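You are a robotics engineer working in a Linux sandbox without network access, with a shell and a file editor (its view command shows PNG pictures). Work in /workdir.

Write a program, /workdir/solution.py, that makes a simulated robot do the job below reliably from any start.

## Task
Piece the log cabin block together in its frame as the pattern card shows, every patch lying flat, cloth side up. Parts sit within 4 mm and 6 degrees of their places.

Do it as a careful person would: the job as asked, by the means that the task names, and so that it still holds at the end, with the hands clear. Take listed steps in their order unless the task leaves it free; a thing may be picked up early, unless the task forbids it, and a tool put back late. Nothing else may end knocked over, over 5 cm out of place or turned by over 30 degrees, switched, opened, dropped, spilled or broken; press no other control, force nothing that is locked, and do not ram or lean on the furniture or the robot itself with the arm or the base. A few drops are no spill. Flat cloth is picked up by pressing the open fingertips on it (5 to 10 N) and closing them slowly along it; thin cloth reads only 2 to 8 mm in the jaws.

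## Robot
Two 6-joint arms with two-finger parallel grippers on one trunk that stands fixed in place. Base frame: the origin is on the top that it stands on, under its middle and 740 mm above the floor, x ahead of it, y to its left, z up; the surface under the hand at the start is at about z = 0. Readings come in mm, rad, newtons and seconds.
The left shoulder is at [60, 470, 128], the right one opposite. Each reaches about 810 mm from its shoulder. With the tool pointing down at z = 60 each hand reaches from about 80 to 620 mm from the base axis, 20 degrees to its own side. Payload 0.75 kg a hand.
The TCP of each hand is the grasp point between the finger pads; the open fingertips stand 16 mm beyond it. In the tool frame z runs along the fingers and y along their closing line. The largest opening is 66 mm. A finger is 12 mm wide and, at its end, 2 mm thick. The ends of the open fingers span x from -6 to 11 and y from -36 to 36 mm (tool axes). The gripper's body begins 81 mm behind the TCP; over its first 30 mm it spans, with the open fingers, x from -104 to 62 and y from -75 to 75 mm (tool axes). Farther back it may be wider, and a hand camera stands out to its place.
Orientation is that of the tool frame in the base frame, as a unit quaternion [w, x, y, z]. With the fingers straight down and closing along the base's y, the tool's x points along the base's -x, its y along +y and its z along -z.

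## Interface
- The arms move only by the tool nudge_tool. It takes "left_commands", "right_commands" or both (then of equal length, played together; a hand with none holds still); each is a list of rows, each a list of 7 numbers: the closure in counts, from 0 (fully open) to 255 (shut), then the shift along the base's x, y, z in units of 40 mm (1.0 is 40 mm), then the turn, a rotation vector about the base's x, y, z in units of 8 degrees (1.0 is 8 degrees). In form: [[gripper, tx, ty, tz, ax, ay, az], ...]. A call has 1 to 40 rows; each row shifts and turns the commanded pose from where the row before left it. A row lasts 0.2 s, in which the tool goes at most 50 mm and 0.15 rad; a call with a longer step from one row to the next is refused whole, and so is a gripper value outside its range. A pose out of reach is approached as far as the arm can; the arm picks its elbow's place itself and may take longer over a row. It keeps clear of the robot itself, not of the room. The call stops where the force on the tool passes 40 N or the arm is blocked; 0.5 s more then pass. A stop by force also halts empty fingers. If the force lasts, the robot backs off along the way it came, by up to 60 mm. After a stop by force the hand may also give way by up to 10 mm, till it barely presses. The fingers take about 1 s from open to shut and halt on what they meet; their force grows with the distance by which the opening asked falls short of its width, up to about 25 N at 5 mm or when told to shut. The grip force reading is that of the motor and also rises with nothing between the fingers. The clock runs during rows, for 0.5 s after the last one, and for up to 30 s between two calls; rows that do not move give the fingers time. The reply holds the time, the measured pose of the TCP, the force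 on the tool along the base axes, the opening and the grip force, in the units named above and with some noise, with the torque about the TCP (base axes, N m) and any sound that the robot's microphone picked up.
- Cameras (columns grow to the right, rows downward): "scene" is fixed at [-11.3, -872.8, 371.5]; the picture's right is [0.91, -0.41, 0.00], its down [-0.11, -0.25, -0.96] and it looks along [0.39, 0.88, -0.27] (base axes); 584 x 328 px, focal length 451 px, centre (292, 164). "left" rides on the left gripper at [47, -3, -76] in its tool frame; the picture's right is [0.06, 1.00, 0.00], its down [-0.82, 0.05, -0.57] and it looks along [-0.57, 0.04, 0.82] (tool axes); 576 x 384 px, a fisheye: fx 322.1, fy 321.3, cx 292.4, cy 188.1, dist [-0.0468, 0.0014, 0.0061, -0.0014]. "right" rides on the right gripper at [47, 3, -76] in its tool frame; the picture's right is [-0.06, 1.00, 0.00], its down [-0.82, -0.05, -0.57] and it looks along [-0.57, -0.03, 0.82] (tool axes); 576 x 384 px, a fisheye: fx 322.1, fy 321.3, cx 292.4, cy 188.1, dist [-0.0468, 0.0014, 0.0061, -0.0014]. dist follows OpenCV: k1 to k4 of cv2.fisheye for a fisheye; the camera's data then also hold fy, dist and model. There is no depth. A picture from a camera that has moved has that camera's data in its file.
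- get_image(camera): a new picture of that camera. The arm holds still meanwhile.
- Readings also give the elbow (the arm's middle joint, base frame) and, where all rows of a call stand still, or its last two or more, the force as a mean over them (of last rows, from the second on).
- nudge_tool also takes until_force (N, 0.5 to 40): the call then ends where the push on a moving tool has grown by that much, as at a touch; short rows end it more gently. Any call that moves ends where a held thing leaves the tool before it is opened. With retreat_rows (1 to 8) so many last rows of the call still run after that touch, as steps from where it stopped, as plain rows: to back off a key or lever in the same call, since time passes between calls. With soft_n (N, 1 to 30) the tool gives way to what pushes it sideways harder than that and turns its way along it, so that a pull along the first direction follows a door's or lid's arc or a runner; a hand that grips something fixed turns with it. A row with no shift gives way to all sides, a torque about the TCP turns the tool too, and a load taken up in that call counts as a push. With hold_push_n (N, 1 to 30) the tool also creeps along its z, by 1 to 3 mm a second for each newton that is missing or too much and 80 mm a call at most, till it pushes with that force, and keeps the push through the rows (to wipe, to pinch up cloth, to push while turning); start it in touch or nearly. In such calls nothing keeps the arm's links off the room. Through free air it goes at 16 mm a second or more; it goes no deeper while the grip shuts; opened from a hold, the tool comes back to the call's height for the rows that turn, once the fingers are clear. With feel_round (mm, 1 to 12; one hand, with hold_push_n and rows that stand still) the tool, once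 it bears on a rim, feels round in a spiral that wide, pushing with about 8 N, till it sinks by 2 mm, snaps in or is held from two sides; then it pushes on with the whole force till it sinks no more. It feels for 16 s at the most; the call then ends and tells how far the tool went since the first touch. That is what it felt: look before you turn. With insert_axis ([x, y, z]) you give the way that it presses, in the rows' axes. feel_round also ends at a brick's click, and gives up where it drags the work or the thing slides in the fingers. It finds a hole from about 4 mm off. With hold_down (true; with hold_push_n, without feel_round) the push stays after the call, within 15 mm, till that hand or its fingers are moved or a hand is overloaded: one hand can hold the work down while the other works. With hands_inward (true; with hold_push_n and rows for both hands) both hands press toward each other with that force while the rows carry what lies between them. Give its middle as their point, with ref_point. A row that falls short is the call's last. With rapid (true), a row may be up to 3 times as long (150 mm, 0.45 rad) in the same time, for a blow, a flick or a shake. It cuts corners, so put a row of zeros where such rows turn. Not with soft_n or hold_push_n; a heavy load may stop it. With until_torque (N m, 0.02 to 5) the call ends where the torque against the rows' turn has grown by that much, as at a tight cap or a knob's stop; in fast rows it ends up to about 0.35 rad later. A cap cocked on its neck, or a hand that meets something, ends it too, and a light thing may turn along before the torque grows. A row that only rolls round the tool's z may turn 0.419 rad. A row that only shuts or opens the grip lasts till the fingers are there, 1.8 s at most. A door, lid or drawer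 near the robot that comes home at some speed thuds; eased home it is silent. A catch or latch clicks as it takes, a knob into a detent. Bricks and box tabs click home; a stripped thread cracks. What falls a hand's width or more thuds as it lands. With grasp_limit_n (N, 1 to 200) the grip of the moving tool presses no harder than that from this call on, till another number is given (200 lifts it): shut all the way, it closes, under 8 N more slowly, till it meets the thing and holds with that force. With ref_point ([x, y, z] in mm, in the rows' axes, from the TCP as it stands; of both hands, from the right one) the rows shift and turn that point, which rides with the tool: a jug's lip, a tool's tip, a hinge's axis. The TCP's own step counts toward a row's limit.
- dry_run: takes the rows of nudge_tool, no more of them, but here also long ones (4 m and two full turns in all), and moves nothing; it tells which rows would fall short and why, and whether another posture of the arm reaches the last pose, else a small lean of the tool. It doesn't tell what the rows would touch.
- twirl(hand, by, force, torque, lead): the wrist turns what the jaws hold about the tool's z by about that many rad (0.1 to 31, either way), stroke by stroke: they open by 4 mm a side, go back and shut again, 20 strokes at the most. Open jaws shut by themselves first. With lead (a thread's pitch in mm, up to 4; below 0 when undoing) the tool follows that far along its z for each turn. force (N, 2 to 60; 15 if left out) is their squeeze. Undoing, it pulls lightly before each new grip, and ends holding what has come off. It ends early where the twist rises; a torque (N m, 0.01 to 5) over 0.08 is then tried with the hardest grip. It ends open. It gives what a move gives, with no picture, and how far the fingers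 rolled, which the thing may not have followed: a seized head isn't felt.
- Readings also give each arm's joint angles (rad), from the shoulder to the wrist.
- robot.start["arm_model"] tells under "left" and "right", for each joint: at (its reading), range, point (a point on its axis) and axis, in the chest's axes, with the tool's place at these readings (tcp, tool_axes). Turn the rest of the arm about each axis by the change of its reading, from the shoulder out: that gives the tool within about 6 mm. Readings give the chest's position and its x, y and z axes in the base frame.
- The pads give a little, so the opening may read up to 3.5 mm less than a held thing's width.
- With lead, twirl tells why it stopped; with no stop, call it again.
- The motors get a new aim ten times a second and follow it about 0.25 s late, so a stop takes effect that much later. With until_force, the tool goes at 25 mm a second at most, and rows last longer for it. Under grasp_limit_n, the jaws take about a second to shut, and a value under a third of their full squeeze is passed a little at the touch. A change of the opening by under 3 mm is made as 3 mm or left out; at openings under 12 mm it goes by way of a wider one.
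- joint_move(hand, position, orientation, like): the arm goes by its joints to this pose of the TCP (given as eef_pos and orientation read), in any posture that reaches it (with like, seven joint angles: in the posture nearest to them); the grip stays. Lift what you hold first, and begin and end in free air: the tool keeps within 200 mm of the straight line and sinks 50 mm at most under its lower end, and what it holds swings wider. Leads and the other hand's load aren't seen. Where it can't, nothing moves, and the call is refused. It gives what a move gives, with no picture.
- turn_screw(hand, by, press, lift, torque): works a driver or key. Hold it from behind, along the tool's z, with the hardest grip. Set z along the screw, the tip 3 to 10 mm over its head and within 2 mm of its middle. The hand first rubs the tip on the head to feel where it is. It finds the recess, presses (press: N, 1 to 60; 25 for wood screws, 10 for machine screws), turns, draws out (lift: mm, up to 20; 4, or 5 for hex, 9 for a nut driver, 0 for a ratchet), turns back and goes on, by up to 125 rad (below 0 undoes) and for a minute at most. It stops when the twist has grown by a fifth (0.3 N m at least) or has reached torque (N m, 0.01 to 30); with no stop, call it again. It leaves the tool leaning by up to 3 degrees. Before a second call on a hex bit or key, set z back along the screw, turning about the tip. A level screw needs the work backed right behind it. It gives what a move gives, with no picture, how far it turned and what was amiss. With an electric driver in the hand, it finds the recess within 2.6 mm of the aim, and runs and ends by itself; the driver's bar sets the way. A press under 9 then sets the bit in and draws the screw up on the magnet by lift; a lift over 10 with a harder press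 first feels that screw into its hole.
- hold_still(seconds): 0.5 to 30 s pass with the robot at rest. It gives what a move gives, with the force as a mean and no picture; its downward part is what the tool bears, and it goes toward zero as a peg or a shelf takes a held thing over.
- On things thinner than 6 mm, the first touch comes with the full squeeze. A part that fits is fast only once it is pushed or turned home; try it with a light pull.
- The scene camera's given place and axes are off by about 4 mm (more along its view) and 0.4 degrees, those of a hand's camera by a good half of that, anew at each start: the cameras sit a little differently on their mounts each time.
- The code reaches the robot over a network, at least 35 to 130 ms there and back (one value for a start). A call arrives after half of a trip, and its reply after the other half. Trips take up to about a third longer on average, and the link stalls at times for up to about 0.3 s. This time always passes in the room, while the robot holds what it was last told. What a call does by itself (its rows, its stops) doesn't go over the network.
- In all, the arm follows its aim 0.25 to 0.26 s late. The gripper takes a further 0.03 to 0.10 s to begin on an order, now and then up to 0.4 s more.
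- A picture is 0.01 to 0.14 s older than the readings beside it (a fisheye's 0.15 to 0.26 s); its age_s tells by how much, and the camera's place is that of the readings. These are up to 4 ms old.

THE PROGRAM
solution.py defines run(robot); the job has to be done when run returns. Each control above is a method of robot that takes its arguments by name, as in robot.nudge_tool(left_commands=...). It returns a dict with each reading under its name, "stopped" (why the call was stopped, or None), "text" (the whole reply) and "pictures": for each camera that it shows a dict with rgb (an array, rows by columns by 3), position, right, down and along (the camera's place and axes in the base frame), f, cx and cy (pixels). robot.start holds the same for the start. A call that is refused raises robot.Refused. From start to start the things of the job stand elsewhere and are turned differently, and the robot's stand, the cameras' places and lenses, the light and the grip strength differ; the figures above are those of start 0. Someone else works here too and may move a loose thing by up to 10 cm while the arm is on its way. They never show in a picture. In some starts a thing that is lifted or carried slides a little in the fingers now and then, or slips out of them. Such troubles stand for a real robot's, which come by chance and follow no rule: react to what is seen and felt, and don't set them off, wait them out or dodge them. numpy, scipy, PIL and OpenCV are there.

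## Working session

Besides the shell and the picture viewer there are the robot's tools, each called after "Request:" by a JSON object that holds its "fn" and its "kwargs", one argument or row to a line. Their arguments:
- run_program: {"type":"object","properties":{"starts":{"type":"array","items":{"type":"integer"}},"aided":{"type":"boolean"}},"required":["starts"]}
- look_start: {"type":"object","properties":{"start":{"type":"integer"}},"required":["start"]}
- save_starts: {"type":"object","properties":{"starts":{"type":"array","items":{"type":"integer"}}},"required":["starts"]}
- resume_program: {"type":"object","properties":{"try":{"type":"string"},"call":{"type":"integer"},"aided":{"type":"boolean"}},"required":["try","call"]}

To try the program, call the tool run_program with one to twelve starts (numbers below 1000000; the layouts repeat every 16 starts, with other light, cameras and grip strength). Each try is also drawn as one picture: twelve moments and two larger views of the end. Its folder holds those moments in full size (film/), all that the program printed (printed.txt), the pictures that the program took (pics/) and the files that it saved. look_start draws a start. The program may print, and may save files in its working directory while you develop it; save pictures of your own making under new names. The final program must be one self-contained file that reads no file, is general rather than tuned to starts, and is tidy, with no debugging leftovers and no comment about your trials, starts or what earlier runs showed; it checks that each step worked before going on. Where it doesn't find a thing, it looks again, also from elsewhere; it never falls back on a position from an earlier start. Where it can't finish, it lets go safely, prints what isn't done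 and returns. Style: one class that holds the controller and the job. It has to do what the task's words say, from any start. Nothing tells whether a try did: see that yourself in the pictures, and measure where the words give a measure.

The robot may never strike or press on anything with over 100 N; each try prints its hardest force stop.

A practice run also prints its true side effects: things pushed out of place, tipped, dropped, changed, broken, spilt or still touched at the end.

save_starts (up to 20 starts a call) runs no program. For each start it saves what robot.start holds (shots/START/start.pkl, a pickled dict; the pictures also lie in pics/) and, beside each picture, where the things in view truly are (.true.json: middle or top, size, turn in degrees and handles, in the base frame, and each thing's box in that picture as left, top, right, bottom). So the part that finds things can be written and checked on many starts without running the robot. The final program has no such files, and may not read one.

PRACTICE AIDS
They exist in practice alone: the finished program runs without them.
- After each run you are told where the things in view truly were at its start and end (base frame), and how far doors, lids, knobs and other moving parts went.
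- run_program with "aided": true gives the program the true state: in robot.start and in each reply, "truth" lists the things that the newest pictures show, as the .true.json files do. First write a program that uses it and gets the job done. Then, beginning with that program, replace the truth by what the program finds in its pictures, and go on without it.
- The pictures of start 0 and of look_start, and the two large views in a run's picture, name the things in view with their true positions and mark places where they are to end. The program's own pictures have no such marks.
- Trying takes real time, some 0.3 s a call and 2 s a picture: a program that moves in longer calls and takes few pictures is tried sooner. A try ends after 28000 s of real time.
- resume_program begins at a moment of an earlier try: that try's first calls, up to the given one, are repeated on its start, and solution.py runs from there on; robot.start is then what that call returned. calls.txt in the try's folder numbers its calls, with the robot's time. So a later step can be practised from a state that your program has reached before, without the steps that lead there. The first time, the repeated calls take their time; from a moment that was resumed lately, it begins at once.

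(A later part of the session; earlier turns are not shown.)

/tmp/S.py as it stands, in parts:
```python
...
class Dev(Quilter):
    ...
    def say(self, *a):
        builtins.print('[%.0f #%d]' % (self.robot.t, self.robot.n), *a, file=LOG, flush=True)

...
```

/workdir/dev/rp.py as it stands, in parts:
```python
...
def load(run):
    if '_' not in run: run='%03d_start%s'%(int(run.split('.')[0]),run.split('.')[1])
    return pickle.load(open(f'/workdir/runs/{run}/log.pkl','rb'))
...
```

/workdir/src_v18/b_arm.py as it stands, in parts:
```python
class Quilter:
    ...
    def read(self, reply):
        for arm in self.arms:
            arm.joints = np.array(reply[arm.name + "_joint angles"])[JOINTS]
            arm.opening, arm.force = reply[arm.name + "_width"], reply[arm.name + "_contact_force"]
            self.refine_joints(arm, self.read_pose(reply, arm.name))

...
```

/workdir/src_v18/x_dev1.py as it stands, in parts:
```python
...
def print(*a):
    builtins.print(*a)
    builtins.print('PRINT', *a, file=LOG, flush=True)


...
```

Request:
{"fn": "run_program", "kwargs": {
  "starts": [200,201,202,203,204,205,206,207,208,209,210,211],
  "aided": false
}}

```text
start 200: the program ran to its end; ended at 800 s after 449 calls; force stops 0; side effects: none; picture: runs/042_start200/film.png
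truly, at the start (base frame, mm): red patch square middle [429.0, 341.0, 9.0], turned 21.0 degrees; cream patch square middle [461.0, -146.0, 9.0], turned 59.0 degrees; yellow patch strip middle [403.0, 493.0, 9.0], turned 2.0 degrees; green patch strip middle [437.0, -363.0, 9.0], turned -139.0 degrees; teal patch strip middle [517.0, -146.0, 9.0], turned -89.0 degrees; pink patch strip middle [334.0, 406.0, 9.0], turned 131.0 degrees; white patch strip middle [339.0, -301.0, 9.0], turned -1.0 degrees; blue patch strip middle [190.0, 232.0, 9.0], turned -92.0 degrees; purple patch strip middle [550.0, 401.0, 9.0], turned 57.0 degrees; orange patch strip middle [365.0, -224.0, 9.0], turned -166.0 degrees; beige patch strip middle [357.0, 271.0, 9.0], turned 0.0 degrees; brown patch strip middle [137.0, -301.0, 9.0], turned 159.0 degrees; black patch strip middle [343.0, 199.0, 9.0], turned 10.0 degrees; block frame middle [360.0, 5.0, 9.0], turned -90.0 degrees; pattern card middle [666.0, 47.0, 133.0], turned -85.0 degrees
truly, at the end (base frame, mm): red patch square middle [360.0, 5.0, 17.0], turned -180.0 degrees; cream patch square middle [361.0, -24.0, 17.0], turned 88.0 degrees; yellow patch strip middle [390.0, -8.0, 17.0], turned 91.0 degrees; green patch strip middle [374.0, 35.0, 17.0], turned -2.0 degrees; teal patch strip middle [331.0, 4.0, 17.0], turned -90.0 degrees; pink patch strip middle [360.0, -52.0, 17.0], turned 0.0 degrees; white patch strip middle [418.0, -9.0, 17.0], turned -90.0 degrees; blue patch strip middle [374.0, 63.0, 17.0], turned 0.0 degrees; purple patch strip middle [302.0, 5.0, 17.0], turned -90.0 degrees; orange patch strip middle [361.0, -80.0, 17.0], turned -180.0 degrees; beige patch strip middle [446.0, -6.0, 17.0],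 turned 90.0 degrees; brown patch strip middle [373.0, 91.0, 17.0], turned 0.0 degrees; black patch strip middle [275.0, 5.0, 17.0], turned -90.0 degrees
the black patch is not where it was
The block is pieced together.

start 201: the program ran to its end; ended at 748 s after 416 calls; force stops 0; side effects: none; picture: runs/042_start201/film.png
truly, at the start (base frame, mm): red patch square middle [322.0, 357.0, 9.0], turned 72.0 degrees; cream patch square middle [589.0, -236.0, 9.0], turned 124.0 degrees; yellow patch strip middle [495.0, 223.0, 9.0], turned -15.0 degrees; green patch strip middle [92.0, -128.0, 9.0], turned 165.0 degrees; teal patch strip middle [111.0, -281.0, 9.0], turned -112.0 degrees; pink patch strip middle [460.0, 455.0, 9.0], turned -172.0 degrees; white patch strip middle [168.0, -112.0, 9.0], turned -83.0 degrees; blue patch strip middle [286.0, 237.0, 9.0], turned 8.0 degrees; purple patch strip middle [211.0, 362.0, 9.0], turned 4.0 degrees; orange patch strip middle [441.0, -392.0, 9.0], turned -44.0 degrees; beige patch strip middle [395.0, 298.0, 9.0], turned -3.0 degrees; brown patch strip middle [416.0, -174.0, 9.0], turned 160.0 degrees; black patch strip middle [386.0, 159.0, 9.0], turned -2.0 degrees; block frame middle [360.0, 5.0, 9.0], turned -90.0 degrees; pattern card middle [671.0, 86.0, 133.0], turned -95.0 degrees
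truly, at the end (base frame, mm): red patch square middle [362.0, 5.0, 17.0], turned -90.0 degrees; cream patch square middle [361.0, -25.0, 17.0], turned 180.0 degrees; yellow patch strip middle [390.0, -10.0, 17.0], turned 90.0 degrees; green patch strip middle [375.0, 34.0, 17.0], turned 0.0 degrees; teal patch strip middle [332.0, 5.0, 17.0], turned -90.0 degrees; pink patch strip middle [362.0, -53.0, 17.0], turned 0.0 degrees; white patch strip middle [418.0, -8.0, 17.0], turned 90.0 degrees; blue patch strip middle [375.0, 62.0, 17.0], turned 0.0 degrees; purple patch strip middle [303.0, 4.0, 17.0], turned -90.0 degrees; orange patch strip middle [362.0, -81.0, 17.0], turned 0.0 degrees; beige patch strip middle [446.0, -9.0, 17.0], turned 90.0 degrees; brown patch strip middle [375.0, 90.0, 17.0], turned 0.0 degrees; black patch strip middle [276.0, 4.0, 17.0], turned -90.0 degrees
The block is pieced together.

start 202: the program ran to its end; ended at 784 s after 477 calls; force stops 0; side effects: none; picture: runs/042_start202/film.png
truly, at the start (base frame, mm): red patch square middle [136.0, 260.0, 9.0], turned -38.0 degrees; cream patch square middle [396.0, -290.0, 9.0], turned 103.0 degrees; yellow patch strip middle [248.0, 275.0, 9.0], turned 155.0 degrees; green patch strip middle [325.0, -409.0, 9.0], turned -14.0 degrees; teal patch strip middle [462.0, -322.0, 9.0], turned 81.0 degrees; pink patch strip middle [334.0, 494.0, 9.0], turned -166.0 degrees; white patch strip middle [330.0, -190.0, 9.0], turned -4.0 degrees; blue patch strip middle [412.0, 202.0, 9.0], turned 46.0 degrees; purple patch strip middle [217.0, 400.0, 9.0], turned -40.0 degrees; orange patch strip middle [230.0, -306.0, 9.0], turned 0.0 degrees; beige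 patch strip middle [383.0, 328.0, 9.0], turned 175.0 degrees; brown patch strip middle [253.0, -245.0, 9.0], turned 0.0 degrees; black patch strip middle [199.0, 188.0, 9.0], turned 177.0 degrees; block frame middle [310.0, 5.0, 9.0], turned -90.0 degrees; pattern card middle [621.0, -24.0, 133.0], turned -85.0 degrees
truly, at the end (base frame, mm): red patch square middle [311.0, 5.0, 17.0], turned -90.0 degrees; cream patch square middle [311.0, -25.0, 17.0], turned 179.0 degrees; yellow patch strip middle [340.0, -9.0, 17.0], turned 90.0 degrees; green patch strip middle [324.0, 35.0, 17.0], turned 180.0 degrees; teal patch strip middle [281.0, 4.0, 17.0], turned 90.0 degrees; pink patch strip middle [310.0, -53.0, 17.0], turned 0.0 degrees; white patch strip middle [368.0, -9.0, 17.0], turned 90.0 degrees; blue patch strip middle [324.0, 62.0, 17.0], turned 0.0 degrees; purple patch strip middle [253.0, 4.0, 17.0], turned 90.0 degrees; orange patch strip middle [310.0, -81.0, 17.0], turned 0.0 degrees; beige patch strip middle [396.0, -9.0, 17.0], turned -90.0 degrees; brown patch strip middle [323.0, 90.0, 17.0], turned -180.0 degrees; black patch strip middle [225.0, 5.0, 17.0], turned 90.0 degrees
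the left arm cannot reach [255. -10.  50.]
The block is pieced together.

start 203: the program ran to its end; ended at 853 s after 474 calls; force stops 0; side effects: none; picture: runs/042_start203/film.png
truly, at the start (base frame, mm): red patch square middle [438.0, 290.0, 9.0], turned -129.0 degrees; cream patch square middle [208.0, -292.0, 9.0], turned 173.0 degrees; yellow patch strip middle [486.0, 203.0, 9.0], turned 82.0 degrees; green patch strip middle [313.0, -413.0, 9.0], turned -22.0 degrees; teal patch strip middle [412.0, -224.0, 9.0], turned 27.0 degrees; pink patch strip middle [516.0, 356.0, 9.0], turned -18.0 degrees; white patch strip middle [264.0, -244.0, 9.0], turned 5.0 degrees; blue patch strip middle [155.0, 291.0, 9.0], turned -173.0 degrees; purple patch strip middle [224.0, 436.0, 9.0], turned 43.0 degrees; orange patch strip middle [512.0, -409.0, 9.0], turned -102.0 degrees; beige patch strip middle [199.0, 206.0, 9.0], turned 170.0 degrees; brown patch strip middle [435.0, -356.0, 9.0], turned -98.0 degrees; black patch strip middle [359.0, 137.0, 9.0], turned 4.0 degrees; block frame middle [360.0, -45.0, 9.0], turned -90.0 degrees; pattern card middle [655.0, 58.0, 133.0], turned -88.0 degrees
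truly, at the end (base frame, mm): red patch square middle [359.0, -46.0, 17.0], turned 0.0 degrees; cream patch square middle [360.0, -74.0, 17.0], turned -180.0 degrees; yellow patch strip middle [390.0, -59.0, 17.0], turned -90.0 degrees; green patch strip middle [374.0, -15.0, 17.0], turned 180.0 degrees; teal patch strip middle [331.0, -44.0, 17.0], turned 90.0 degrees; pink patch strip middle [359.0, -102.0, 17.0], turned -180.0 degrees; white patch strip middle [418.0, -58.0, 17.0], turned 90.0 degrees; blue patch strip middle [375.0, 13.0, 17.0], turned 0.0 degrees; purple patch strip middle [303.0, -45.0, 17.0], turned 90.0 degrees; orange patch strip middle [360.0, -130.0, 17.0], turned 180.0 degrees; beige patch strip middle [445.0, -57.0, 17.0], turned -90.0 degrees; brown patch strip middle [373.0, 40.0, 17.0], turned 0.0 degrees; black patch strip middle [275.0, -44.0, 17.0], turned -90.0 degrees
the green patch is not where it was
The block is pieced together.

start 204: the program ran to its end; ended at 1070 s after 566 calls; force stops 0; side effects: none; picture: runs/042_start204/film.png
truly, at the start (base frame, mm): red patch square middle [431.0, 232.0, 9.0], turned -166.0 degrees; cream patch square middle [413.0, -336.0, 9.0], turned 140.0 degrees; yellow patch strip middle [242.0, 431.0, 9.0], turned 153.0 degrees; green patch strip middle [291.0, -296.0, 9.0], turned -147.0 degrees; teal patch strip middle [487.0, -238.0, 9.0], turned 26.0 degrees; pink patch strip middle [198.0, 270.0, 9.0], turned -114.0 degrees; white patch strip middle [210.0, -342.0, 9.0], turned -72.0 degrees; blue patch strip middle [348.0, 324.0, 9.0], turned -84.0 degrees; purple patch strip middle [391.0, 430.0, 9.0], turned -13.0 degrees; orange patch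 strip middle [341.0, -165.0, 9.0], turned -166.0 degrees; beige patch strip middle [614.0, 402.0, 9.0], turned -60.0 degrees; brown patch strip middle [282.0, -236.0, 9.0], turned -3.0 degrees; black patch strip middle [328.0, 162.0, 9.0], turned -6.0 degrees; block frame middle [360.0, 5.0, 9.0], turned -90.0 degrees; pattern card middle [634.0, 59.0, 133.0], turned -97.0 degrees
truly, at the end (base frame, mm): red patch square middle [360.0, 5.0, 17.0], turned 90.0 degrees; cream patch square middle [360.0, -25.0, 17.0], turned -179.0 degrees; yellow patch strip middle [390.0, -8.0, 17.0], turned -90.0 degrees; green patch strip middle [374.0, 35.0, 17.0], turned 1.0 degrees; teal patch strip middle [331.0, 6.0, 17.0], turned 89.0 degrees; pink patch strip middle [361.0, -53.0, 17.0], turned -180.0 degrees; white patch strip middle [418.0, -10.0, 17.0], turned 90.0 degrees; blue patch strip middle [375.0, 63.0, 17.0], turned 1.0 degrees; purple patch strip middle [303.0, 4.0, 17.0], turned -90.0 degrees; orange patch strip middle [360.0, -80.0, 17.0], turned -180.0 degrees; beige patch strip middle [446.0, -8.0, 17.0], turned -90.0 degrees; brown patch strip middle [372.0, 90.0, 17.0], turned -180.0 degrees; black patch strip middle [275.0, 5.0, 17.0], turned 90.0 degrees
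the black patch slipped out of the fingers
the orange patch slipped out of the fingers
the blue patch is not where it was
The block is pieced together.

start 205: the program ran to its end; ended at 1146 s after 606 calls; force stops 0; side effects: none; picture: runs/042_start205/film.png
truly, at the start (base frame, mm): red patch square middle [494.0, 415.0, 9.0], turned 77.0 degrees; cream patch square middle [478.0, -344.0, 9.0], turned -155.0 degrees; yellow patch strip middle [635.0, 363.0, 9.0], turned -143.0 degrees; green patch strip middle [589.0, -212.0, 9.0], turned -90.0 degrees; teal patch strip middle [484.0, -221.0, 9.0], turned 16.0 degrees; pink patch strip middle [339.0, 426.0, 9.0], turned -17.0 degrees; white patch strip middle [426.0, -144.0, 9.0], turned 177.0 degrees; blue patch strip middle [225.0, 471.0, 9.0], turned -106.0 degrees; purple patch strip middle [436.0, 292.0, 9.0], turned 44.0 degrees; orange patch strip middle [284.0, -323.0, 9.0], turned -29.0 degrees; beige patch strip middle [262.0, 309.0, 9.0], turned -145.0 degrees; brown patch strip middle [155.0, -150.0, 9.0], turned 177.0 degrees; black patch strip middle [240.0, 172.0, 9.0], turned 172.0 degrees; block frame middle [360.0, 5.0, 9.0], turned -90.0 degrees; pattern card middle [612.0, 80.0, 133.0], turned -89.0 degrees
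truly, at the end (base frame, mm): red patch square middle [360.0, 4.0, 17.0], turned -92.0 degrees; cream patch square middle [361.0, -24.0, 17.0], turned -89.0 degrees; yellow patch strip middle [390.0, -9.0, 17.0], turned -90.0 degrees; green patch strip middle [375.0, 35.0, 17.0], turned -180.0 degrees; teal patch strip middle [332.0, 7.0, 17.0], turned 90.0 degrees; pink patch strip middle [361.0, -52.0, 17.0], turned -180.0 degrees; white patch strip middle [419.0, -7.0, 17.0], turned 90.0 degrees; blue patch strip middle [375.0, 63.0, 17.0], turned -180.0 degrees; purple patch strip middle [303.0, 6.0, 17.0], turned -90.0 degrees; orange patch strip middle [360.0, -81.0, 17.0], turned 0.0 degrees; beige patch strip middle [446.0, -8.0, 17.0], turned -90.0 degrees; brown patch strip middle [373.0, 90.0, 17.0], turned 0.0 degrees; black patch strip middle [275.0, 4.0, 17.0], turned 90.0 degrees
the yellow patch is not where it should be
The block is pieced together.

start 206: the program ran to its end; ended at 800 s after 444 calls; force stops 0; side effects: none; picture: runs/042_start206/film.png
truly, at the start (base frame, mm): red patch square middle [319.0, 252.0, 9.0], turned 90.0 degrees; cream patch square middle [414.0, -275.0, 9.0], turned -62.0 degrees; yellow patch strip middle [405.0, 419.0, 9.0], turned -98.0 degrees; green patch strip middle [418.0, -195.0, 9.0], turned 60.0 degrees; teal patch strip middle [247.0, -408.0, 9.0], turned -165.0 degrees; pink patch strip middle [465.0, 179.0, 9.0], turned -156.0 degrees; white patch strip middle [189.0, 22.0, 9.0], turned -70.0 degrees; blue patch strip middle [277.0, 451.0, 9.0], turned -155.0 degrees; purple patch strip middle [481.0, 317.0, 9.0], turned -173.0 degrees; orange patch strip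 middle [518.0, -411.0, 9.0], turned 177.0 degrees; beige patch strip middle [196.0, 293.0, 9.0], turned -45.0 degrees; brown patch strip middle [146.0, -148.0, 9.0], turned -30.0 degrees; black patch strip middle [229.0, 173.0, 9.0], turned -2.0 degrees; block frame middle [360.0, 5.0, 9.0], turned -90.0 degrees; pattern card middle [663.0, 18.0, 133.0], turned -89.0 degrees
truly, at the end (base frame, mm): red patch square middle [360.0, 5.0, 17.0], turned -90.0 degrees; cream patch square middle [360.0, -25.0, 17.0], turned 0.0 degrees; yellow patch strip middle [390.0, -10.0, 17.0], turned -89.0 degrees; green patch strip middle [376.0, 33.0, 17.0], turned 179.0 degrees; teal patch strip middle [331.0, 4.0, 17.0], turned -91.0 degrees; pink patch strip middle [361.0, -53.0, 17.0], turned -180.0 degrees; white patch strip middle [418.0, -9.0, 17.0], turned 90.0 degrees; blue patch strip middle [374.0, 62.0, 17.0], turned -180.0 degrees; purple patch strip middle [302.0, 5.0, 17.0], turned 90.0 degrees; orange patch strip middle [360.0, -81.0, 17.0], turned -180.0 degrees; beige patch strip middle [446.0, -10.0, 17.0], turned 90.0 degrees; brown patch strip middle [373.0, 90.0, 17.0], turned 0.0 degrees; black patch strip middle [275.0, 4.0, 17.0], turned -90.0 degrees
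The block is pieced together.

start 207: the program ran to its end; ended at 778 s after 428 calls; force stops 0; side effects: none; picture: runs/042_start207/film.png
truly, at the start (base frame, mm): red patch square middle [447.0, 376.0, 9.0], turned -75.0 degrees; cream patch square middle [534.0, -354.0, 9.0], turned -141.0 degrees; yellow patch strip middle [534.0, 251.0, 9.0], turned -63.0 degrees; green patch strip middle [475.0, -355.0, 9.0], turned 65.0 degrees; teal patch strip middle [209.0, -366.0, 9.0], turned -86.0 degrees; pink patch strip middle [544.0, 373.0, 9.0], turned 165.0 degrees; white patch strip middle [243.0, -162.0, 9.0], turned -17.0 degrees; blue patch strip middle [158.0, 30.0, 9.0], turned -78.0 degrees; purple patch strip middle [190.0, 420.0, 9.0], turned 76.0 degrees; orange patch strip middle [380.0, -339.0, 9.0], turned 82.0 degrees; beige patch strip middle [325.0, 284.0, 9.0], turned 26.0 degrees; brown patch strip middle [314.0, -227.0, 9.0], turned -2.0 degrees; black patch strip middle [261.0, 187.0, 9.0], turned -175.0 degrees; block frame middle [360.0, 5.0, 9.0], turned -90.0 degrees; pattern card middle [686.0, 10.0, 133.0], turned -92.0 degrees
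truly, at the end (base frame, mm): red patch square middle [361.0, 5.0, 17.0], turned -90.0 degrees; cream patch square middle [361.0, -25.0, 17.0], turned -90.0 degrees; yellow patch strip middle [390.0, -9.0, 17.0], turned -90.0 degrees; green patch strip middle [374.0, 35.0, 17.0], turned 180.0 degrees; teal patch strip middle [331.0, 4.0, 17.0], turned 90.0 degrees; pink patch strip middle [361.0, -53.0, 17.0], turned 1.0 degrees; white patch strip middle [418.0, -8.0, 17.0], turned -90.0 degrees; blue patch strip middle [375.0, 63.0, 17.0], turned 0.0 degrees; purple patch strip middle [303.0, 4.0, 17.0], turned -90.0 degrees; orange patch strip middle [360.0, -81.0, 17.0], turned 0.0 degrees; beige patch strip middle [446.0, -8.0, 17.0], turned 90.0 degrees; brown patch strip middle [374.0, 90.0, 17.0], turned -180.0 degrees; black patch strip middle [276.0, 5.0, 17.0], turned 90.0 degrees
The block is pieced together.

start 208: the program ran to its end; ended at 897 s after 490 calls; force stops 0; side effects: none; picture: runs/042_start208/film.png
truly, at the start (base frame, mm): red patch square middle [516.0, -73.0, 9.0], turned -160.0 degrees; cream patch square middle [390.0, -148.0, 9.0], turned 84.0 degrees; yellow patch strip middle [220.0, 389.0, 9.0], turned 78.0 degrees; green patch strip middle [499.0, -381.0, 9.0], turned -113.0 degrees; teal patch strip middle [531.0, -273.0, 9.0], turned -98.0 degrees; pink patch strip middle [525.0, 365.0, 9.0], turned -39.0 degrees; white patch strip middle [439.0, -254.0, 9.0], turned 38.0 degrees; blue patch strip middle [372.0, 520.0, 9.0], turned -153.0 degrees; purple patch strip middle [531.0, 208.0, 9.0], turned 91.0 degrees; orange patch strip middle [256.0, -180.0, 9.0], turned -30.0 degrees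; beige patch strip middle [363.0, 319.0, 9.0], turned -30.0 degrees; brown patch strip middle [269.0, -359.0, 9.0], turned 177.0 degrees; black patch strip middle [261.0, 176.0, 9.0], turned 2.0 degrees; peg board middle [335.0, 930.0, 12.0], turned -90.0 degrees; block frame middle [360.0, 5.0, 9.0], turned -90.0 degrees
truly, at the end (base frame, mm): red patch square middle [362.0, 5.0, 17.0], turned -91.0 degrees; cream patch square middle [361.0, -26.0, 17.0], turned 90.0 degrees; yellow patch strip middle [391.0, -9.0, 17.0], turned -91.0 degrees; green patch strip middle [374.0, 35.0, 17.0], turned 0.0 degrees; teal patch strip middle [332.0, 3.0, 17.0], turned -90.0 degrees; pink patch strip middle [360.0, -54.0, 17.0], turned 0.0 degrees; white patch strip middle [418.0, -10.0, 17.0], turned -90.0 degrees; blue patch strip middle [374.0, 62.0, 17.0], turned -180.0 degrees; purple patch strip middle [302.0, 3.0, 17.0], turned 90.0 degrees; orange patch strip middle [361.0, -81.0, 17.0], turned 0.0 degrees; beige patch strip middle [446.0, -9.0, 17.0], turned 90.0 degrees; brown patch strip middle [373.0, 89.0, 17.0], turned 0.0 degrees; black patch strip middle [275.0, 4.0, 17.0], turned -90.0 degrees
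the blue patch is not where it was
The block is pieced together.

start 209: the program ran to its end; ended at 878 s after 485 calls; force stops 0; side effects: none; picture: runs/042_start209/film.png
truly, at the start (base frame, mm): red patch square middle [397.0, 136.0, 9.0], turned -163.0 degrees; cream patch square middle [248.0, -490.0, 9.0], turned 178.0 degrees; yellow patch strip middle [477.0, 89.0, 9.0], turned -42.0 degrees; green patch strip middle [329.0, -507.0, 9.0], turned -2.0 degrees; teal patch strip middle [449.0, -271.0, 9.0], turned 76.0 degrees; pink patch strip middle [384.0, 367.0, 9.0], turned 5.0 degrees; white patch strip middle [298.0, -247.0, 9.0], turned -3.0 degrees; blue patch strip middle [240.0, 196.0, 9.0], turned 133.0 degrees; purple patch strip middle [213.0, 335.0, 9.0], turned -29.0 degrees; orange patch strip middle [511.0, -489.0, 9.0], turned -105.0 degrees; beige patch strip middle [430.0, 248.0, 9.0], turned -14.0 degrees; brown patch strip middle [276.0, -348.0, 9.0], turned -14.0 degrees; black patch strip middle [261.0, 63.0, 9.0], turned -3.0 degrees; block frame middle [360.0, -95.0, 9.0], turned -90.0 degrees; peg board middle [335.0, 830.0, 12.0], turned -90.0 degrees
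truly, at the end (base frame, mm): red patch square middle [360.0, -93.0, 17.0], turned 0.0 degrees; cream patch square middle [360.0, -124.0, 17.0], turned -88.0 degrees; yellow patch strip middle [390.0, -109.0, 17.0], turned -89.0 degrees; green patch strip middle [374.0, -65.0, 17.0], turned -2.0 degrees; teal patch strip middle [331.0, -94.0, 17.0], turned 90.0 degrees; pink patch strip middle [360.0, -152.0, 17.0], turned -180.0 degrees; white patch strip middle [419.0, -107.0, 17.0], turned 90.0 degrees; blue patch strip middle [375.0, -36.0, 17.0], turned 0.0 degrees; purple patch strip middle [303.0, -93.0, 17.0], turned 90.0 degrees; orange patch strip middle [359.0, -180.0, 17.0], turned -180.0 degrees; beige patch strip middle [446.0, -107.0, 17.0], turned -90.0 degrees; brown patch strip middle [374.0, -9.0, 17.0], turned -180.0 degrees; black patch strip middle [275.0, -96.0, 17.0], turned -90.0 degrees; peg board middle [335.0, 830.0, 12.0], turned -90.0 degrees
The block is pieced together.

start 210: the program ran to its end; ended at 1242 s after 663 calls; force stops 0; side effects: none; picture: runs/042_start210/film.png
truly, at the start (base frame, mm): red patch square middle [386.0, 418.0, 9.0], turned 39.0 degrees; cream patch square middle [299.0, -179.0, 9.0], turned 119.0 degrees; yellow patch strip middle [591.0, 325.0, 9.0], turned 85.0 degrees; green patch strip middle [517.0, -371.0, 9.0], turned 89.0 degrees; teal patch strip middle [460.0, -395.0, 9.0], turned 95.0 degrees; pink patch strip middle [423.0, 282.0, 9.0], turned 155.0 degrees; white patch strip middle [140.0, -99.0, 9.0], turned -81.0 degrees; blue patch strip middle [217.0, 229.0, 9.0], turned 12.0 degrees; purple patch strip middle [263.0, 397.0, 9.0], turned -137.0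 degrees; orange patch strip middle [276.0, -322.0, 9.0], turned -103.0 degrees; beige patch strip middle [231.0, 299.0, 9.0], turned -4.0 degrees; brown patch strip middle [429.0, -260.0, 9.0], turned 170.0 degrees; black patch strip middle [394.0, 197.0, 9.0], turned 1.0 degrees; block frame middle [360.0, 5.0, 9.0], turned -90.0 degrees; pattern card middle [687.0, -35.0, 133.0], turned -96.0 degrees
truly, at the end (base frame, mm): red patch square middle [360.0, 5.0, 17.0], turned 180.0 degrees; cream patch square middle [360.0, -26.0, 17.0], turned 179.0 degrees; yellow patch strip middle [390.0, -11.0, 17.0], turned -93.0 degrees; green patch strip middle [375.0, 33.0, 17.0], turned -179.0 degrees; teal patch strip middle [333.0, 3.0, 17.0], turned 90.0 degrees; pink patch strip middle [360.0, -53.0, 17.0], turned 0.0 degrees; white patch strip middle [419.0, -11.0, 17.0], turned 90.0 degrees; blue patch strip middle [375.0, 62.0, 17.0], turned -1.0 degrees; purple patch strip middle [303.0, 5.0, 17.0], turned 90.0 degrees; orange patch strip middle [362.0, -80.0, 17.0], turned -180.0 degrees; beige patch strip middle [446.0, -9.0, 17.0], turned 90.0 degrees; brown patch strip middle [374.0, 90.0, 17.0], turned 0.0 degrees; black patch strip middle [276.0, 5.0, 17.0], turned -90.0 degrees
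the left hand does not get down to [357.  11.  42.]
the red patch measures 16.9 mm between the fingers
the green patch is not where it should be
The block is pieced together.

start 211: the program ran to its end; ended at 979 s after 518 calls; force stops 0; side effects: none; picture: runs/042_start211/film.png
truly, at the start (base frame, mm): red patch square middle [494.0, 200.0, 9.0], turned 127.0 degrees; cream patch square middle [520.0, -125.0, 9.0], turned -100.0 degrees; yellow patch strip middle [474.0, 410.0, 9.0], turned -58.0 degrees; green patch strip middle [616.0, -313.0, 9.0], turned -59.0 degrees; teal patch strip middle [516.0, -241.0, 9.0], turned 92.0 degrees; pink patch strip middle [158.0, 53.0, 9.0], turned 84.0 degrees; white patch strip middle [114.0, -55.0, 9.0], turned -164.0 degrees; blue patch strip middle [150.0, 286.0, 9.0], turned 99.0 degrees; purple patch strip middle [313.0, 432.0, 9.0], turned -93.0 degrees; orange patch strip middle [334.0, -378.0, 9.0], turned 177.0 degrees; beige patch strip middle [438.0, 281.0, 9.0], turned 12.0 degrees; brown patch strip middle [396.0, -254.0, 9.0], turned -66.0 degrees; black patch strip middle [338.0, 191.0, 9.0], turned 2.0 degrees; block frame middle [360.0, 5.0, 9.0], turned -90.0 degrees; pattern card middle [655.0, -23.0, 133.0], turned -92.0 degrees
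truly, at the end (base frame, mm): red patch square middle [361.0, 7.0, 17.0], turned 0.0 degrees; cream patch square middle [361.0, -20.0, 17.0], turned 90.0 degrees; yellow patch strip middle [388.0, -8.0, 17.0], turned 90.0 degrees; green patch strip middle [374.0, 36.0, 17.0], turned -180.0 degrees; teal patch strip middle [332.0, 7.0, 17.0], turned 90.0 degrees; pink patch strip middle [361.0, -51.0, 17.0], turned 1.0 degrees; white patch strip middle [418.0, -9.0, 17.0], turned 90.0 degrees; blue patch strip middle [375.0, 63.0, 17.0], turned -180.0 degrees; purple patch strip middle [303.0, 4.0, 17.0], turned -90.0 degrees; orange patch strip middle [361.0, -80.0, 17.0], turned -180.0 degrees; beige patch strip middle [446.0, -9.0, 17.0], turned 90.0 degrees; brown patch strip middle [373.0, 90.0, 17.0], turned 0.0 degrees; black patch strip middle [275.0, 5.0, 17.0], turned -90.0 degrees
the brown patch slipped out of the fingers
the purple patch slipped out of the fingers
The block is pieced together.
```

```bash
cd /workdir; ls runs/042_start210 runs/042_start210/film; cat runs/042_start210/printed.txt; grep -l "truly" -r runs/042_start210 | head; cat > dev/ends.py <<'E'
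import numpy as np
SL=dict(red=(0,0),cream=(0,-28),yellow=(28,-14),green=(14,28),teal=(-28,0),pink=(0,-56),white=(56,-14),blue=(14,56),purple=(-56,0),orange=(0,-84),beige=(84,-14),brown=(14,84),black=(-84,0))
R={
200:((360,5),"360 5 361 -24 390 -8 374 35 331 4 360 -52 418 -9 374 63 302 5 361 -80 446 -6 373 91 275 5"),
201:((360,5),"362 5 361 -25 390 -10 375 34 332 5 362 -53 418 -8 375 62 303 4 362 -81 446 -9 375 90 276 4"),
202:((310,5),"311 5 311 -25 340 -9 324 35 281 4 310 -53 368 -9 324 62 253 4 310 -81 396 -9 323 90 225 5"),
203:((360,-45),"359 -46 360 -74 390 -59 374 -15 331 -44 359 -102 418 -58 375 13 303 -45 360 -130 445 -57 373 40 275 -44"),
204:((360,5),"360 5 360 -25 390 -8 374 35 331 6 361 -53 418 -10 375 63 303 4 360 -80 446 -8 372 90 275 5"),
205:((360,5),"360 4 361 -24 390 -9 375 35 332 7 361 -52 419 -7 375 63 303 6 360 -81 446 -8 373 90 275 4"),
206:((360,5),"360 5 360 -25 390 -10 376 33 331 4 361 -53 418 -9 374 62 302 5 360 -81 446 -10 373 90 275 4"),
207:((360,5),"361 5 361 -25 390 -9 374 35 331 4 361 -53 418 -8 375 63 303 4 360 -81 446 -8 374 90 276 5"),
208:((360,5),"362 5 361 -26 391 -9 374 35 332 3 360 -54 418 -10 374 62 302 3 361 -81 446 -9 373 89 275 4"),
209:((360,-95),"360 -93 360 -124 390 -109 374 -65 331 -94 360 -152 419 -107 375 -36 303 -93 359 -180 446 -107 374 -9 275 -96"),
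210:((360,5),"360 5 360 -26 390 -11 375 33 333 3 360 -53 419 -11 375 62 303 5 362 -80 446 -9 374 90 276 5"),
211:((360,5),"361 7 361 -20 388 -8 374 36 332 7 361 -51 418 -9 375 63 303 4 361 -80 446 -9 373 90 275 5")}
for k,(f,s) in R.items():
    p=np.array(s.split(),float).reshape(-1,2)-f-np.array(list(SL.values())); d=np.hypot(*p.T)
    print(k,' '.join('%s %.1f'%(list(SL)[i],d[i]) for i in np.argsort(-d)[:3]))
E
python3 dev/ends.py
```

```text
runs/042_start210:
calls.txt
film
film.png
pics
printed.txt
solution.py

runs/042_start210/film:
00_0s.png
01_38s.png
02_83s.png
03_126s.png
04_183s.png
05_272s.png
06_431s.png
07_598s.png
08_781s.png
09_922s.png
10_1096s.png
11_1242s.png
the left hand does not get down to [357.  11.  42.]
the red patch measures 16.9 mm between the fingers
the green patch is not where it should be
The block is pieced together.
runs/042_start210/solution.py
200 beige 3.6 yellow 2.2 brown 2.2
201 pink 2.8 orange 2.8 white 2.2
202 cream 2.2 yellow 2.0 green 2.0
203 white 2.2 blue 2.2 beige 2.2
204 yellow 2.2 blue 2.2 white 2.2
205 white 3.6 green 2.2 blue 2.2
206 yellow 2.2 pink 2.2 beige 2.2
207 cream 2.2 blue 2.2 white 2.2
208 cream 3.2 yellow 3.0 pink 3.0
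209 white 3.6 blue 3.2 beige 2.8
210 white 3.6 cream 3.0 yellow 2.8
211 cream 3.2 green 3.0 red 2.2
```

View /workdir/runs/042_start210/film.png

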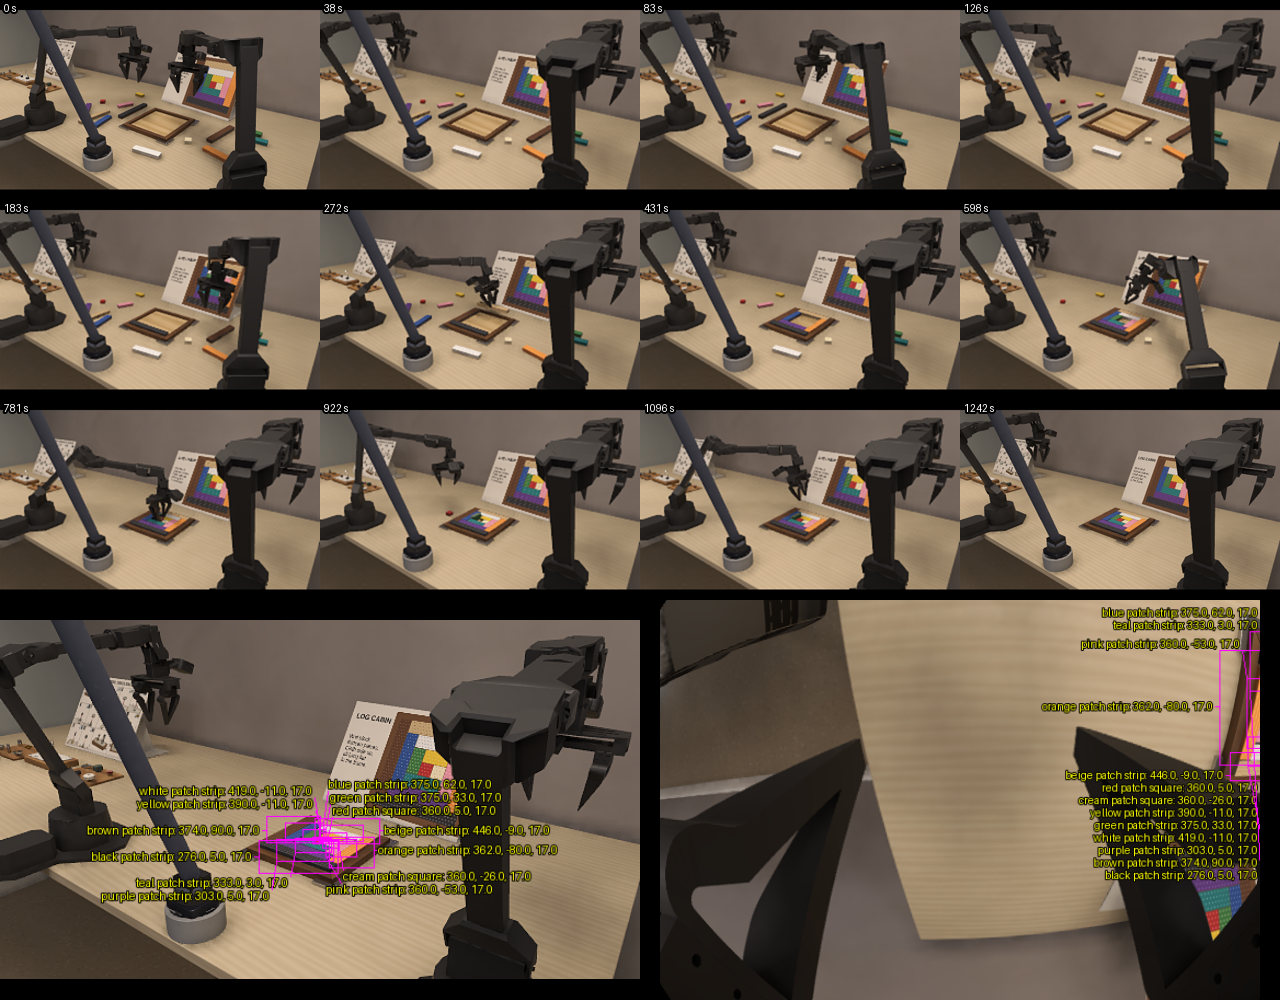

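```bash
cd /workdir/dev; cat > fr1.py <<'E'
import re,sys,glob,pickle,numpy as np
SL=dict(black=(-84,0),brown=(14,84),beige=(84,-14),orange=(0,-84),purple=(-56,0),blue=(14,56),white=(56,-14),pink=(0,-56),teal=(-28,0),green=(14,28),yellow=(28,-14),cream=(0,-28),red=(0,0))
for d in sum((sorted(glob.glob('/workdir/runs/%03d_start*'%int(a))) for a in sys.argv[1:]),[]):
    try: txt=open(d+'/say.txt').read()
    except FileNotFoundError: continue
    L=pickle.load(open(d+'/log.pkl','rb'))
    plans=[(int(m.group(1)),m.group(2)) for m in re.finditer(r'#(\d+)\] ==== (\w+)',txt)]
    last=None; out=[]
    for e in L:
        b=e['truth'].get('block')
        if not b: continue
        c=np.array(b['centre'][:2])
        if last is None: f0=c
        elif (c!=last).any(): out.append('%s(%d,%d)'%(([p for n,p in plans if n<e['n']] or ['-'])[-1][:3],*(c-f0)))
        last=c
    ab=[];re_=[]
    for m in re.finditer(r'END (\w+) cloth est .*? off \[(.*?)\] \| true \[(.*?)\]',txt):
        t=np.array(m.group(3).split(','),float)[:2]-SL[m.group(1)]
        ab.append(np.hypot(*(t-f0))); re_.append(np.hypot(*(t-last)))
    print(d[-12:],'abs %.1f rel %.1f'%(max(ab),max(re_)),' '.join(out))
E
python3 fr1.py 34 38 40 41
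```

```text
/034_start69 abs 3.0 rel 2.2 bla(0,-1) bro(1,-1)
/034_start71 abs 3.2 rel 2.8 bla(0,-1) bro(1,-1) bei(1,0)
/034_start72 abs 3.2 rel 2.2 bla(0,-1) bro(1,-1)
/034_start73 abs 3.0 rel 3.2 bla(0,-1) bro(1,-1)
/034_start74 abs 3.0 rel 2.2 bla(0,-1)
/034_start75 abs 3.0 rel 3.0 
/034_start76 abs 3.0 rel 2.2 bla(0,-1) bro(1,-1)
/034_start77 abs 3.0 rel 3.0 bla(0,-1) bro(0,0)
/034_start78 abs 2.2 rel 3.0 bla(0,-1) ora(1,-1)
/034_start79 abs 3.0 rel 2.2 bla(0,-1) bro(1,-1) bei(1,0) pur(1,-1)
/034_start80 abs 3.2 rel 3.2 bla(0,-1) ora(1,-1)
/034_start81 abs 3.2 rel 3.0 bei(0,1) ora(1,1)
038_start100 abs 3.0 rel 3.2 bla(0,-1) ora(1,-1)
038_start101 abs 2.8 rel 3.0 bla(0,-1) bro(1,-1) bei(0,-1) ora(1,0) pur(1,-1)
038_start102 abs 3.0 rel 2.2 bla(0,1)
038_start103 abs 3.2 rel 2.2 bla(0,-1) bro(1,-1)
038_start104 abs 3.2 rel 3.2 bla(0,-1) bei(0,0)
038_start105 abs 3.2 rel 2.8 bla(0,-1) bro(1,-1) bei(0,-1) ora(1,-1)
/038_start94 abs 3.2 rel 3.0 ora(1,0)
/038_start95 abs 3.6 rel 2.8 bla(0,-1) bro(1,-1) bei(1,0)
/038_start96 abs 3.2 rel 2.8 bla(0,-1) bro(1,-1)
/038_start97 abs 3.2 rel 2.8 bla(0,1) bro(-1,1) bei(0,1)
/038_start98 abs 3.2 rel 2.2 bla(0,-1) bro(1,-1)
/038_start99 abs 3.2 rel 3.0 bla(0,-1) bro(1,-1) bei(1,0)
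040_start106 abs 2.2 rel 2.2 bla(0,-1) bro(0,0)
/040_start97 abs 3.6 rel 2.2 bla(0,1) tea(1,1)
041_start107 abs 3.2 rel 2.2 ora(1,0)
041_start108 abs 3.0 rel 2.8 bla(0,-1) bro(0,0) ora(1,0) whi(1,1)
041_start109 abs 3.0 rel 2.2 bla(0,-1) bro(1,-1) bei(1,0)
041_start110 abs 2.8 rel 2.8 bla(0,-1) bei(0,0)
041_start111 abs 3.0 rel 3.2 bla(0,-1) bro(1,-1)
041_start112 abs 3.2 rel 3.2 bla(0,-1) bei(0,0)
041_start113 abs 3.2 rel 2.2 bla(0,1)
041_start114 abs 3.6 rel 2.8 bla(0,-1) bro(1,-1) bei(1,0)
041_start115 abs 3.2 rel 2.2 bla(0,-1) ora(1,-1)
041_start116 abs 3.2 rel 2.8 bla(0,-1) ora(1,0)
/041_start20 abs 3.0 rel 3.0 bla(0,-1) bei(0,0)
/041_start21 abs 2.2 rel 2.2 bla(0,-1) bro(1,-1) bei(0,0)
```

```bash
cd /workdir; for d in runs/0[2-4]*_start{10,26,42,58,74,90,106}; do [ -f $d/say.txt ] && { echo $d; grep -E "==== purple|WATCH purple|PRINT" $d/say.txt | cut -c1-190 | head -6; }; done; echo; grep -h "WATCH" runs/0{34,35,38,40,41}_*/say.txt | awk '{for(i=1;i<=NF;i++) if($i=="tilt"){t=$(i+1); break}; if(t>8) print}' | cut -c1-170; grep -l "cannot reach" runs/0[3-4]*/printed.txt
```

```text
runs/024_start42
[372 #187] ==== purple left cost 0.6 lay lean -5 [ 5.35  0.   16.47] 46.0 [250.   5.  17.] 0.2s
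[395 #199] WATCH purple cloth est [250.2   2.6  63.8] yaw -90.5 tilt 29.8 held [ 1.6  0.2 16.3] | true [255.0, 1.0, 63.0] -91.0 tilt 31 err [-4.8  1.6  0.8]
[404 #205] WATCH purple cloth est [231.9  37.2  39.8] yaw -89.7 tilt 1.2 held [ 1.9  0.3 16.1] | true [234.0, 12.0, 42.0] -90.0 tilt 1 err [-2.1 25.2 -2.2]
PRINT the purple patch is not where it should be
[476 #239] ==== purple right cost 0.0 lay lean 0 [ 4.   0.  16.7] 46.0 [250.   5.  17.] 0.6s
[494 #251] WATCH purple cloth est [252.8   5.1  64.4] yaw 89.6 tilt 0.6 held [ 5.   0.1 14.6] | true [256.0, 7.0, 63.0] -90.0 tilt 2 err [-3.2 -1.9  1.4]
runs/030_start58
[468 #217] ==== purple left cost 0.6 lay lean -5 [ 5.35  0.   16.47] 46.0 [250.   5.  17.] 0.2s
[492 #229] WATCH purple cloth est [252.5   0.5  59.5] yaw -90.0 tilt 27.1 held [ 2.6  0.2 18.7] | true [256.0, 0.0, 58.0] -90.0 tilt 29 err [-3.5  0.5  1.5]
PRINT the left arm cannot reach [252. -10.  54.]
[517 #239] ==== purple left cost 0.1 lay lean 0 [ 4.   0.  16.7] 46.0 [250.   5.  17.] 0.3s
[542 #251] WATCH purple cloth est [253.7   5.2  63.9] yaw -89.9 tilt 0.5 held [ 3.8  0.3 16.4] | true [258.0, 6.0, 63.0] -90.0 tilt 0 err [-4.3 -0.8  0.9]
[544 #253] WATCH purple cloth est [252.4   8.   39.3] yaw -90.3 tilt 0.1 held [ 4.4  0.2 16.2] | true [256.0, 7.0, 38.0] -90.0 tilt 0 err [-3.6  1.   1.3]
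runs/034_start74
[315 #172] ==== purple left cost 0.6 lay lean -5 [ 5.35  0.   16.47] 46.0 [252.   4.  17.] 0.3s
[338 #184] WATCH purple cloth est [252.3   1.2  64.7] yaw -90.2 tilt 30.9 held [ 2.  -0.1 15.2] | true [254.0, 1.0, 64.0] -90.0 tilt 32 err [-1.7  0.2  0.7]
PRINT the left arm cannot reach [255.  -9.  50.]
[357 #194] ==== purple left cost 2.7 lay lean -15 [19.93  0.   15.65] 46.0 [252.   4.  17.] 0.3s
[380 #205] WATCH purple cloth est [255.5   1.8  66.1] yaw 89.6 tilt 1.0 held [15.3  0.2 20.2] | true [258.0, 2.0, 66.0] 90.0 tilt 1 err [-2.5 -0.2  0.1]
[382 #207] WATCH purple cloth est [255.7   0.6  38.4] yaw 90.0 tilt 0.1 held [15.5  0.2 20.1] | true [258.0, 1.0, 38.0] 90.0 tilt 0 err [-2.3 -0.4  0.4]
runs/035_start90
PRINT the brown patch slipped out of the fingers
[371 #204] ==== purple left cost 0.6 lay lean -5 [ 5.35  0.   16.47] 46.0 [253.   3.  17.] 0.2s
[394 #217] WATCH purple cloth est [252.9   0.8  61.5] yaw -90.0 tilt 30.5 held [ 1.2 -0.  19.1] | true [255.0, 2.0, 60.0] -90.0 tilt 32 err [-2.1 -1.2  1.5]
PRINT the left arm cannot reach [255. -12.  54.]
[414 #227] ==== purple left cost 2.6 lay lean -10 [18.67  0.   16.11] 46.0 [253.   3.  17.] 0.2s
[436 #240] WATCH purple cloth est [257.2   3.7  64.1] yaw -89.8 tilt 0.3 held [15.6 -0.1 18.7] | true [259.0, 5.0, 63.0] -90.0 tilt 0 err [-1.8 -1.3  1.1]
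runs/039_start106
PRINT Not in place: red, cream, yellow, green, teal, pink, white, blue, purple, orange, beige, brown, black
PRINT Traceback (most recent call last):
runs/040_start106
PRINT the beige patch is not where it was
[353 #185] ==== purple left cost 0.6 lay lean -5 [ 5.35  0.   16.47] 46.0 [252.   4.  17.] 0.2s
[376 #197] WATCH purple cloth est [253.6  -0.4  62.9] yaw -90.3 tilt 30.1 held [ 1.8  0.1 16.2] | true [256.0, 0.0, 62.0] -90.0 tilt 31 err [-2.4 -0.4  0.9]
PRINT the left arm cannot reach [255.  -9.  51.]
[395 #207] ==== purple left cost 2.8 lay lean -15 [19.93  0.   15.65] 46.0 [252.   4.  17.] 0.2s
[418 #218] WATCH purple cloth est [255.2   1.9  65.5] yaw 90.0 tilt 1.0 held [15.8  0.3 20. ] | true [257.0, 3.0, 65.0] 90.0 tilt 1 err [-1.8 -1.1  0.5]

[338 #184] WATCH purple cloth est [252.3   1.2  64.7] yaw -90.2 tilt 30.9 held [ 2.  -0.1 15.2] | true [254.0, 1.0, 64.0] -90.0 tilt 32 err [-1.7  0.2  0.7]
[354 #135] WATCH brown side est [ 398.9 -252.1   72.6] yaw 60.0 tilt 52.1 held [ 3.7  1.1 19.5] | true [395.0, -249.0, 71.0] 61.0 tilt 37 err [ 3.9 -3.1  1.6]
[761 #348] WATCH white wood est [ 250.3 -256.5   71.7] yaw -150.4 tilt 52.8 held [ 1.2 -0.1 16.9] | true [247.0, -253.0, 73.0] 30.0 tilt 127 err [ 3.3 -3.5 -1.3]
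[832 #376] WATCH white side est [ 250.5 -251.2   72.7] yaw 60.7 tilt 51.3 held [ 4.2 -1.4 21.2] | true [246.0, -250.0, 72.0] 60.0 tilt 37 err [ 4.5 -1.2  0.7]
[394 #217] WATCH purple cloth est [252.9   0.8  61.5] yaw -90.0 tilt 30.5 held [ 1.2 -0.  19.1] | true [255.0, 2.0, 60.0] -90.0 tilt 32 err [-2.1 -1.2  1.5]
[490 #237] WATCH purple wood est [399.3 254.8  71.7] yaw 151.0 tilt 52.5 held [ 2.5  0.3 14.8] | true [398.0, 256.0, 72.0] -29.0 tilt 128 err [ 1.3 -1.2 -0.3]
[558 #265] WATCH purple wood est [399.2 253.9  72. ] yaw 150.7 tilt 53.2 held [ 2.1  0.3 16.9] | true [398.0, 255.0, 73.0] 150.0 tilt 127 err [ 1.2 -1.1 -1. ]
[679 #312] WATCH purple wood est [399.5 253.9  72.5] yaw 150.6 tilt 52.8 held [ 2.8  0.3 16.9] | true [398.0, 255.0, 73.0] -30.0 tilt 128 err [ 1.5 -1.1 -0.5]
[747 #340] WATCH purple wood est [399.7 253.   72.1] yaw 150.5 tilt 53.0 held [ 2.6  0.3 16.6] | true [398.0, 254.0, 73.0] 150.0 tilt 127 err [ 1.7 -1.  -0.9]
[816 #368] WATCH purple wood est [399.1 256.2  72.7] yaw 150.5 tilt 53.3 held [ 2.3  0.2 17.6] | true [397.0, 258.0, 72.0] -29.0 tilt 127 err [ 2.1 -1.8  0.7]
[890 #396] WATCH purple side est [398.  250.2  72.9] yaw 149.7 tilt 51.6 held [ 4.3  1.5 19.9] | true [396.0, 253.0, 71.0] 150.0 tilt 38 err [ 2.  -2.8  1.9]
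[780 #432] WATCH red cloth est [311.1   2.5  58.7] yaw -89.6 tilt 12.4 held [ 0.3 -0.  19.6] | true [308.0, 4.0, 63.0] 0.0 tilt 0 err [ 3.1 -1.5 -4.3]
[517 #272] WATCH blue wood est [347.1 315.1  70.9] yaw -149.8 tilt 52.5 held [ 3.2  0.2 17.3] | true [345.0, 315.0, 72.0] -150.0 tilt 128 err [ 2.1  0.1 -1.1]
[580 #300] WATCH blue wood est [347.8 317.1  70.5] yaw 29.7 tilt 52.6 held [14.4  0.4 17.4] | true [343.0, 315.0, 71.0] -150.0 tilt 127 err [ 4.8  2.1 -0.5]
[654 #328] WATCH blue side est [346.5 316.4  72.3] yaw -0.1 tilt 51.5 held [ 4.3  1.5 19.7] | true [344.0, 315.0, 71.0] 180.0 tilt 38 err [2.5 1.4 1.3]
[1014 #512] WATCH teal wood est [ 246.6 -190.4   70.4] yaw 89.4 tilt 52.7 held [ 3.7 -0.  17.6] | true [244.0, -191.0, 72.0] -90.0 tilt 128 err [ 2.6  0.6 -1.6]
[1142 #553] WATCH teal side est [ 246.4 -190.6   71.1] yaw 90.3 tilt 51.6 held [ 5.9  1.4 21.2] | true [242.0, -189.0, 70.0] -91.0 tilt 38 err [ 4.4 -1.6  1.1]
[672 #292] WATCH blue wood est [351.  372.1  70.7] yaw -30.3 tilt 52.5 held [ 2.3  0.3 17.1] | true [339.0, 374.0, 72.0] 150.0 tilt 128 err [12.  -1.9 -1.3]
[742 #322] WATCH blue wood est [350.8 371.9  71.1] yaw -30.7 tilt 52.4 held [ 2.1  0.3 18.4] | true [338.0, 374.0, 72.0] 150.0 tilt 128 err [12.8 -2.1 -0.9]
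[806 #350] WATCH blue wood est [351.  373.   70.1] yaw -30.2 tilt 52.8 held [ 1.6  0.2 17.4] | true [339.0, 375.0, 71.0] 150.0 tilt 127 err [12.  -2.  -0.9]
[872 #378] WATCH blue side est [348.3 374.7  72. ] yaw -30.9 tilt 51.7 held [ 2.4 -0.9 20.7] | true [337.0, 376.0, 71.0] 150.0 tilt 38 err [11.3 -1.3  1. ]
[376 #197] WATCH purple cloth est [253.6  -0.4  62.9] yaw -90.3 tilt 30.1 held [ 1.8  0.1 16.2] | true [256.0, 0.0, 62.0] -90.0 tilt 31 err [-2.4 -0.4  0.9]
[638 #324] WATCH white cloth est [419.1 -15.5  56.2] yaw -89.7 tilt 26.3 held [ 7.3 -0.5 26.2] | true [414.0, -12.0, 56.0] 91.0 tilt 29 err [ 5.1 -3.5  0.2]
[785 #406] WATCH yellow side est [449.7 377.7  72.9] yaw -30.6 tilt 51.7 held [15.4  1.2 21.2] | true [446.0, 379.0, 72.0] 150.0 tilt 37 err [ 3.7 -1.3  0.9]
[485 #221] WATCH orange side est [ 352.4 -376.8   72.2] yaw 28.8 tilt 53.5 held [-0.2 -1.6 22. ] | true [346.0, -376.0, 72.0] -150.0 tilt 38 err [ 6.4 -0.8  0.2]
runs/030_start58/printed.txt
runs/034_start74/printed.txt
runs/035_start90/printed.txt
runs/040_start106/printed.txt
runs/042_start202/printed.txt
```

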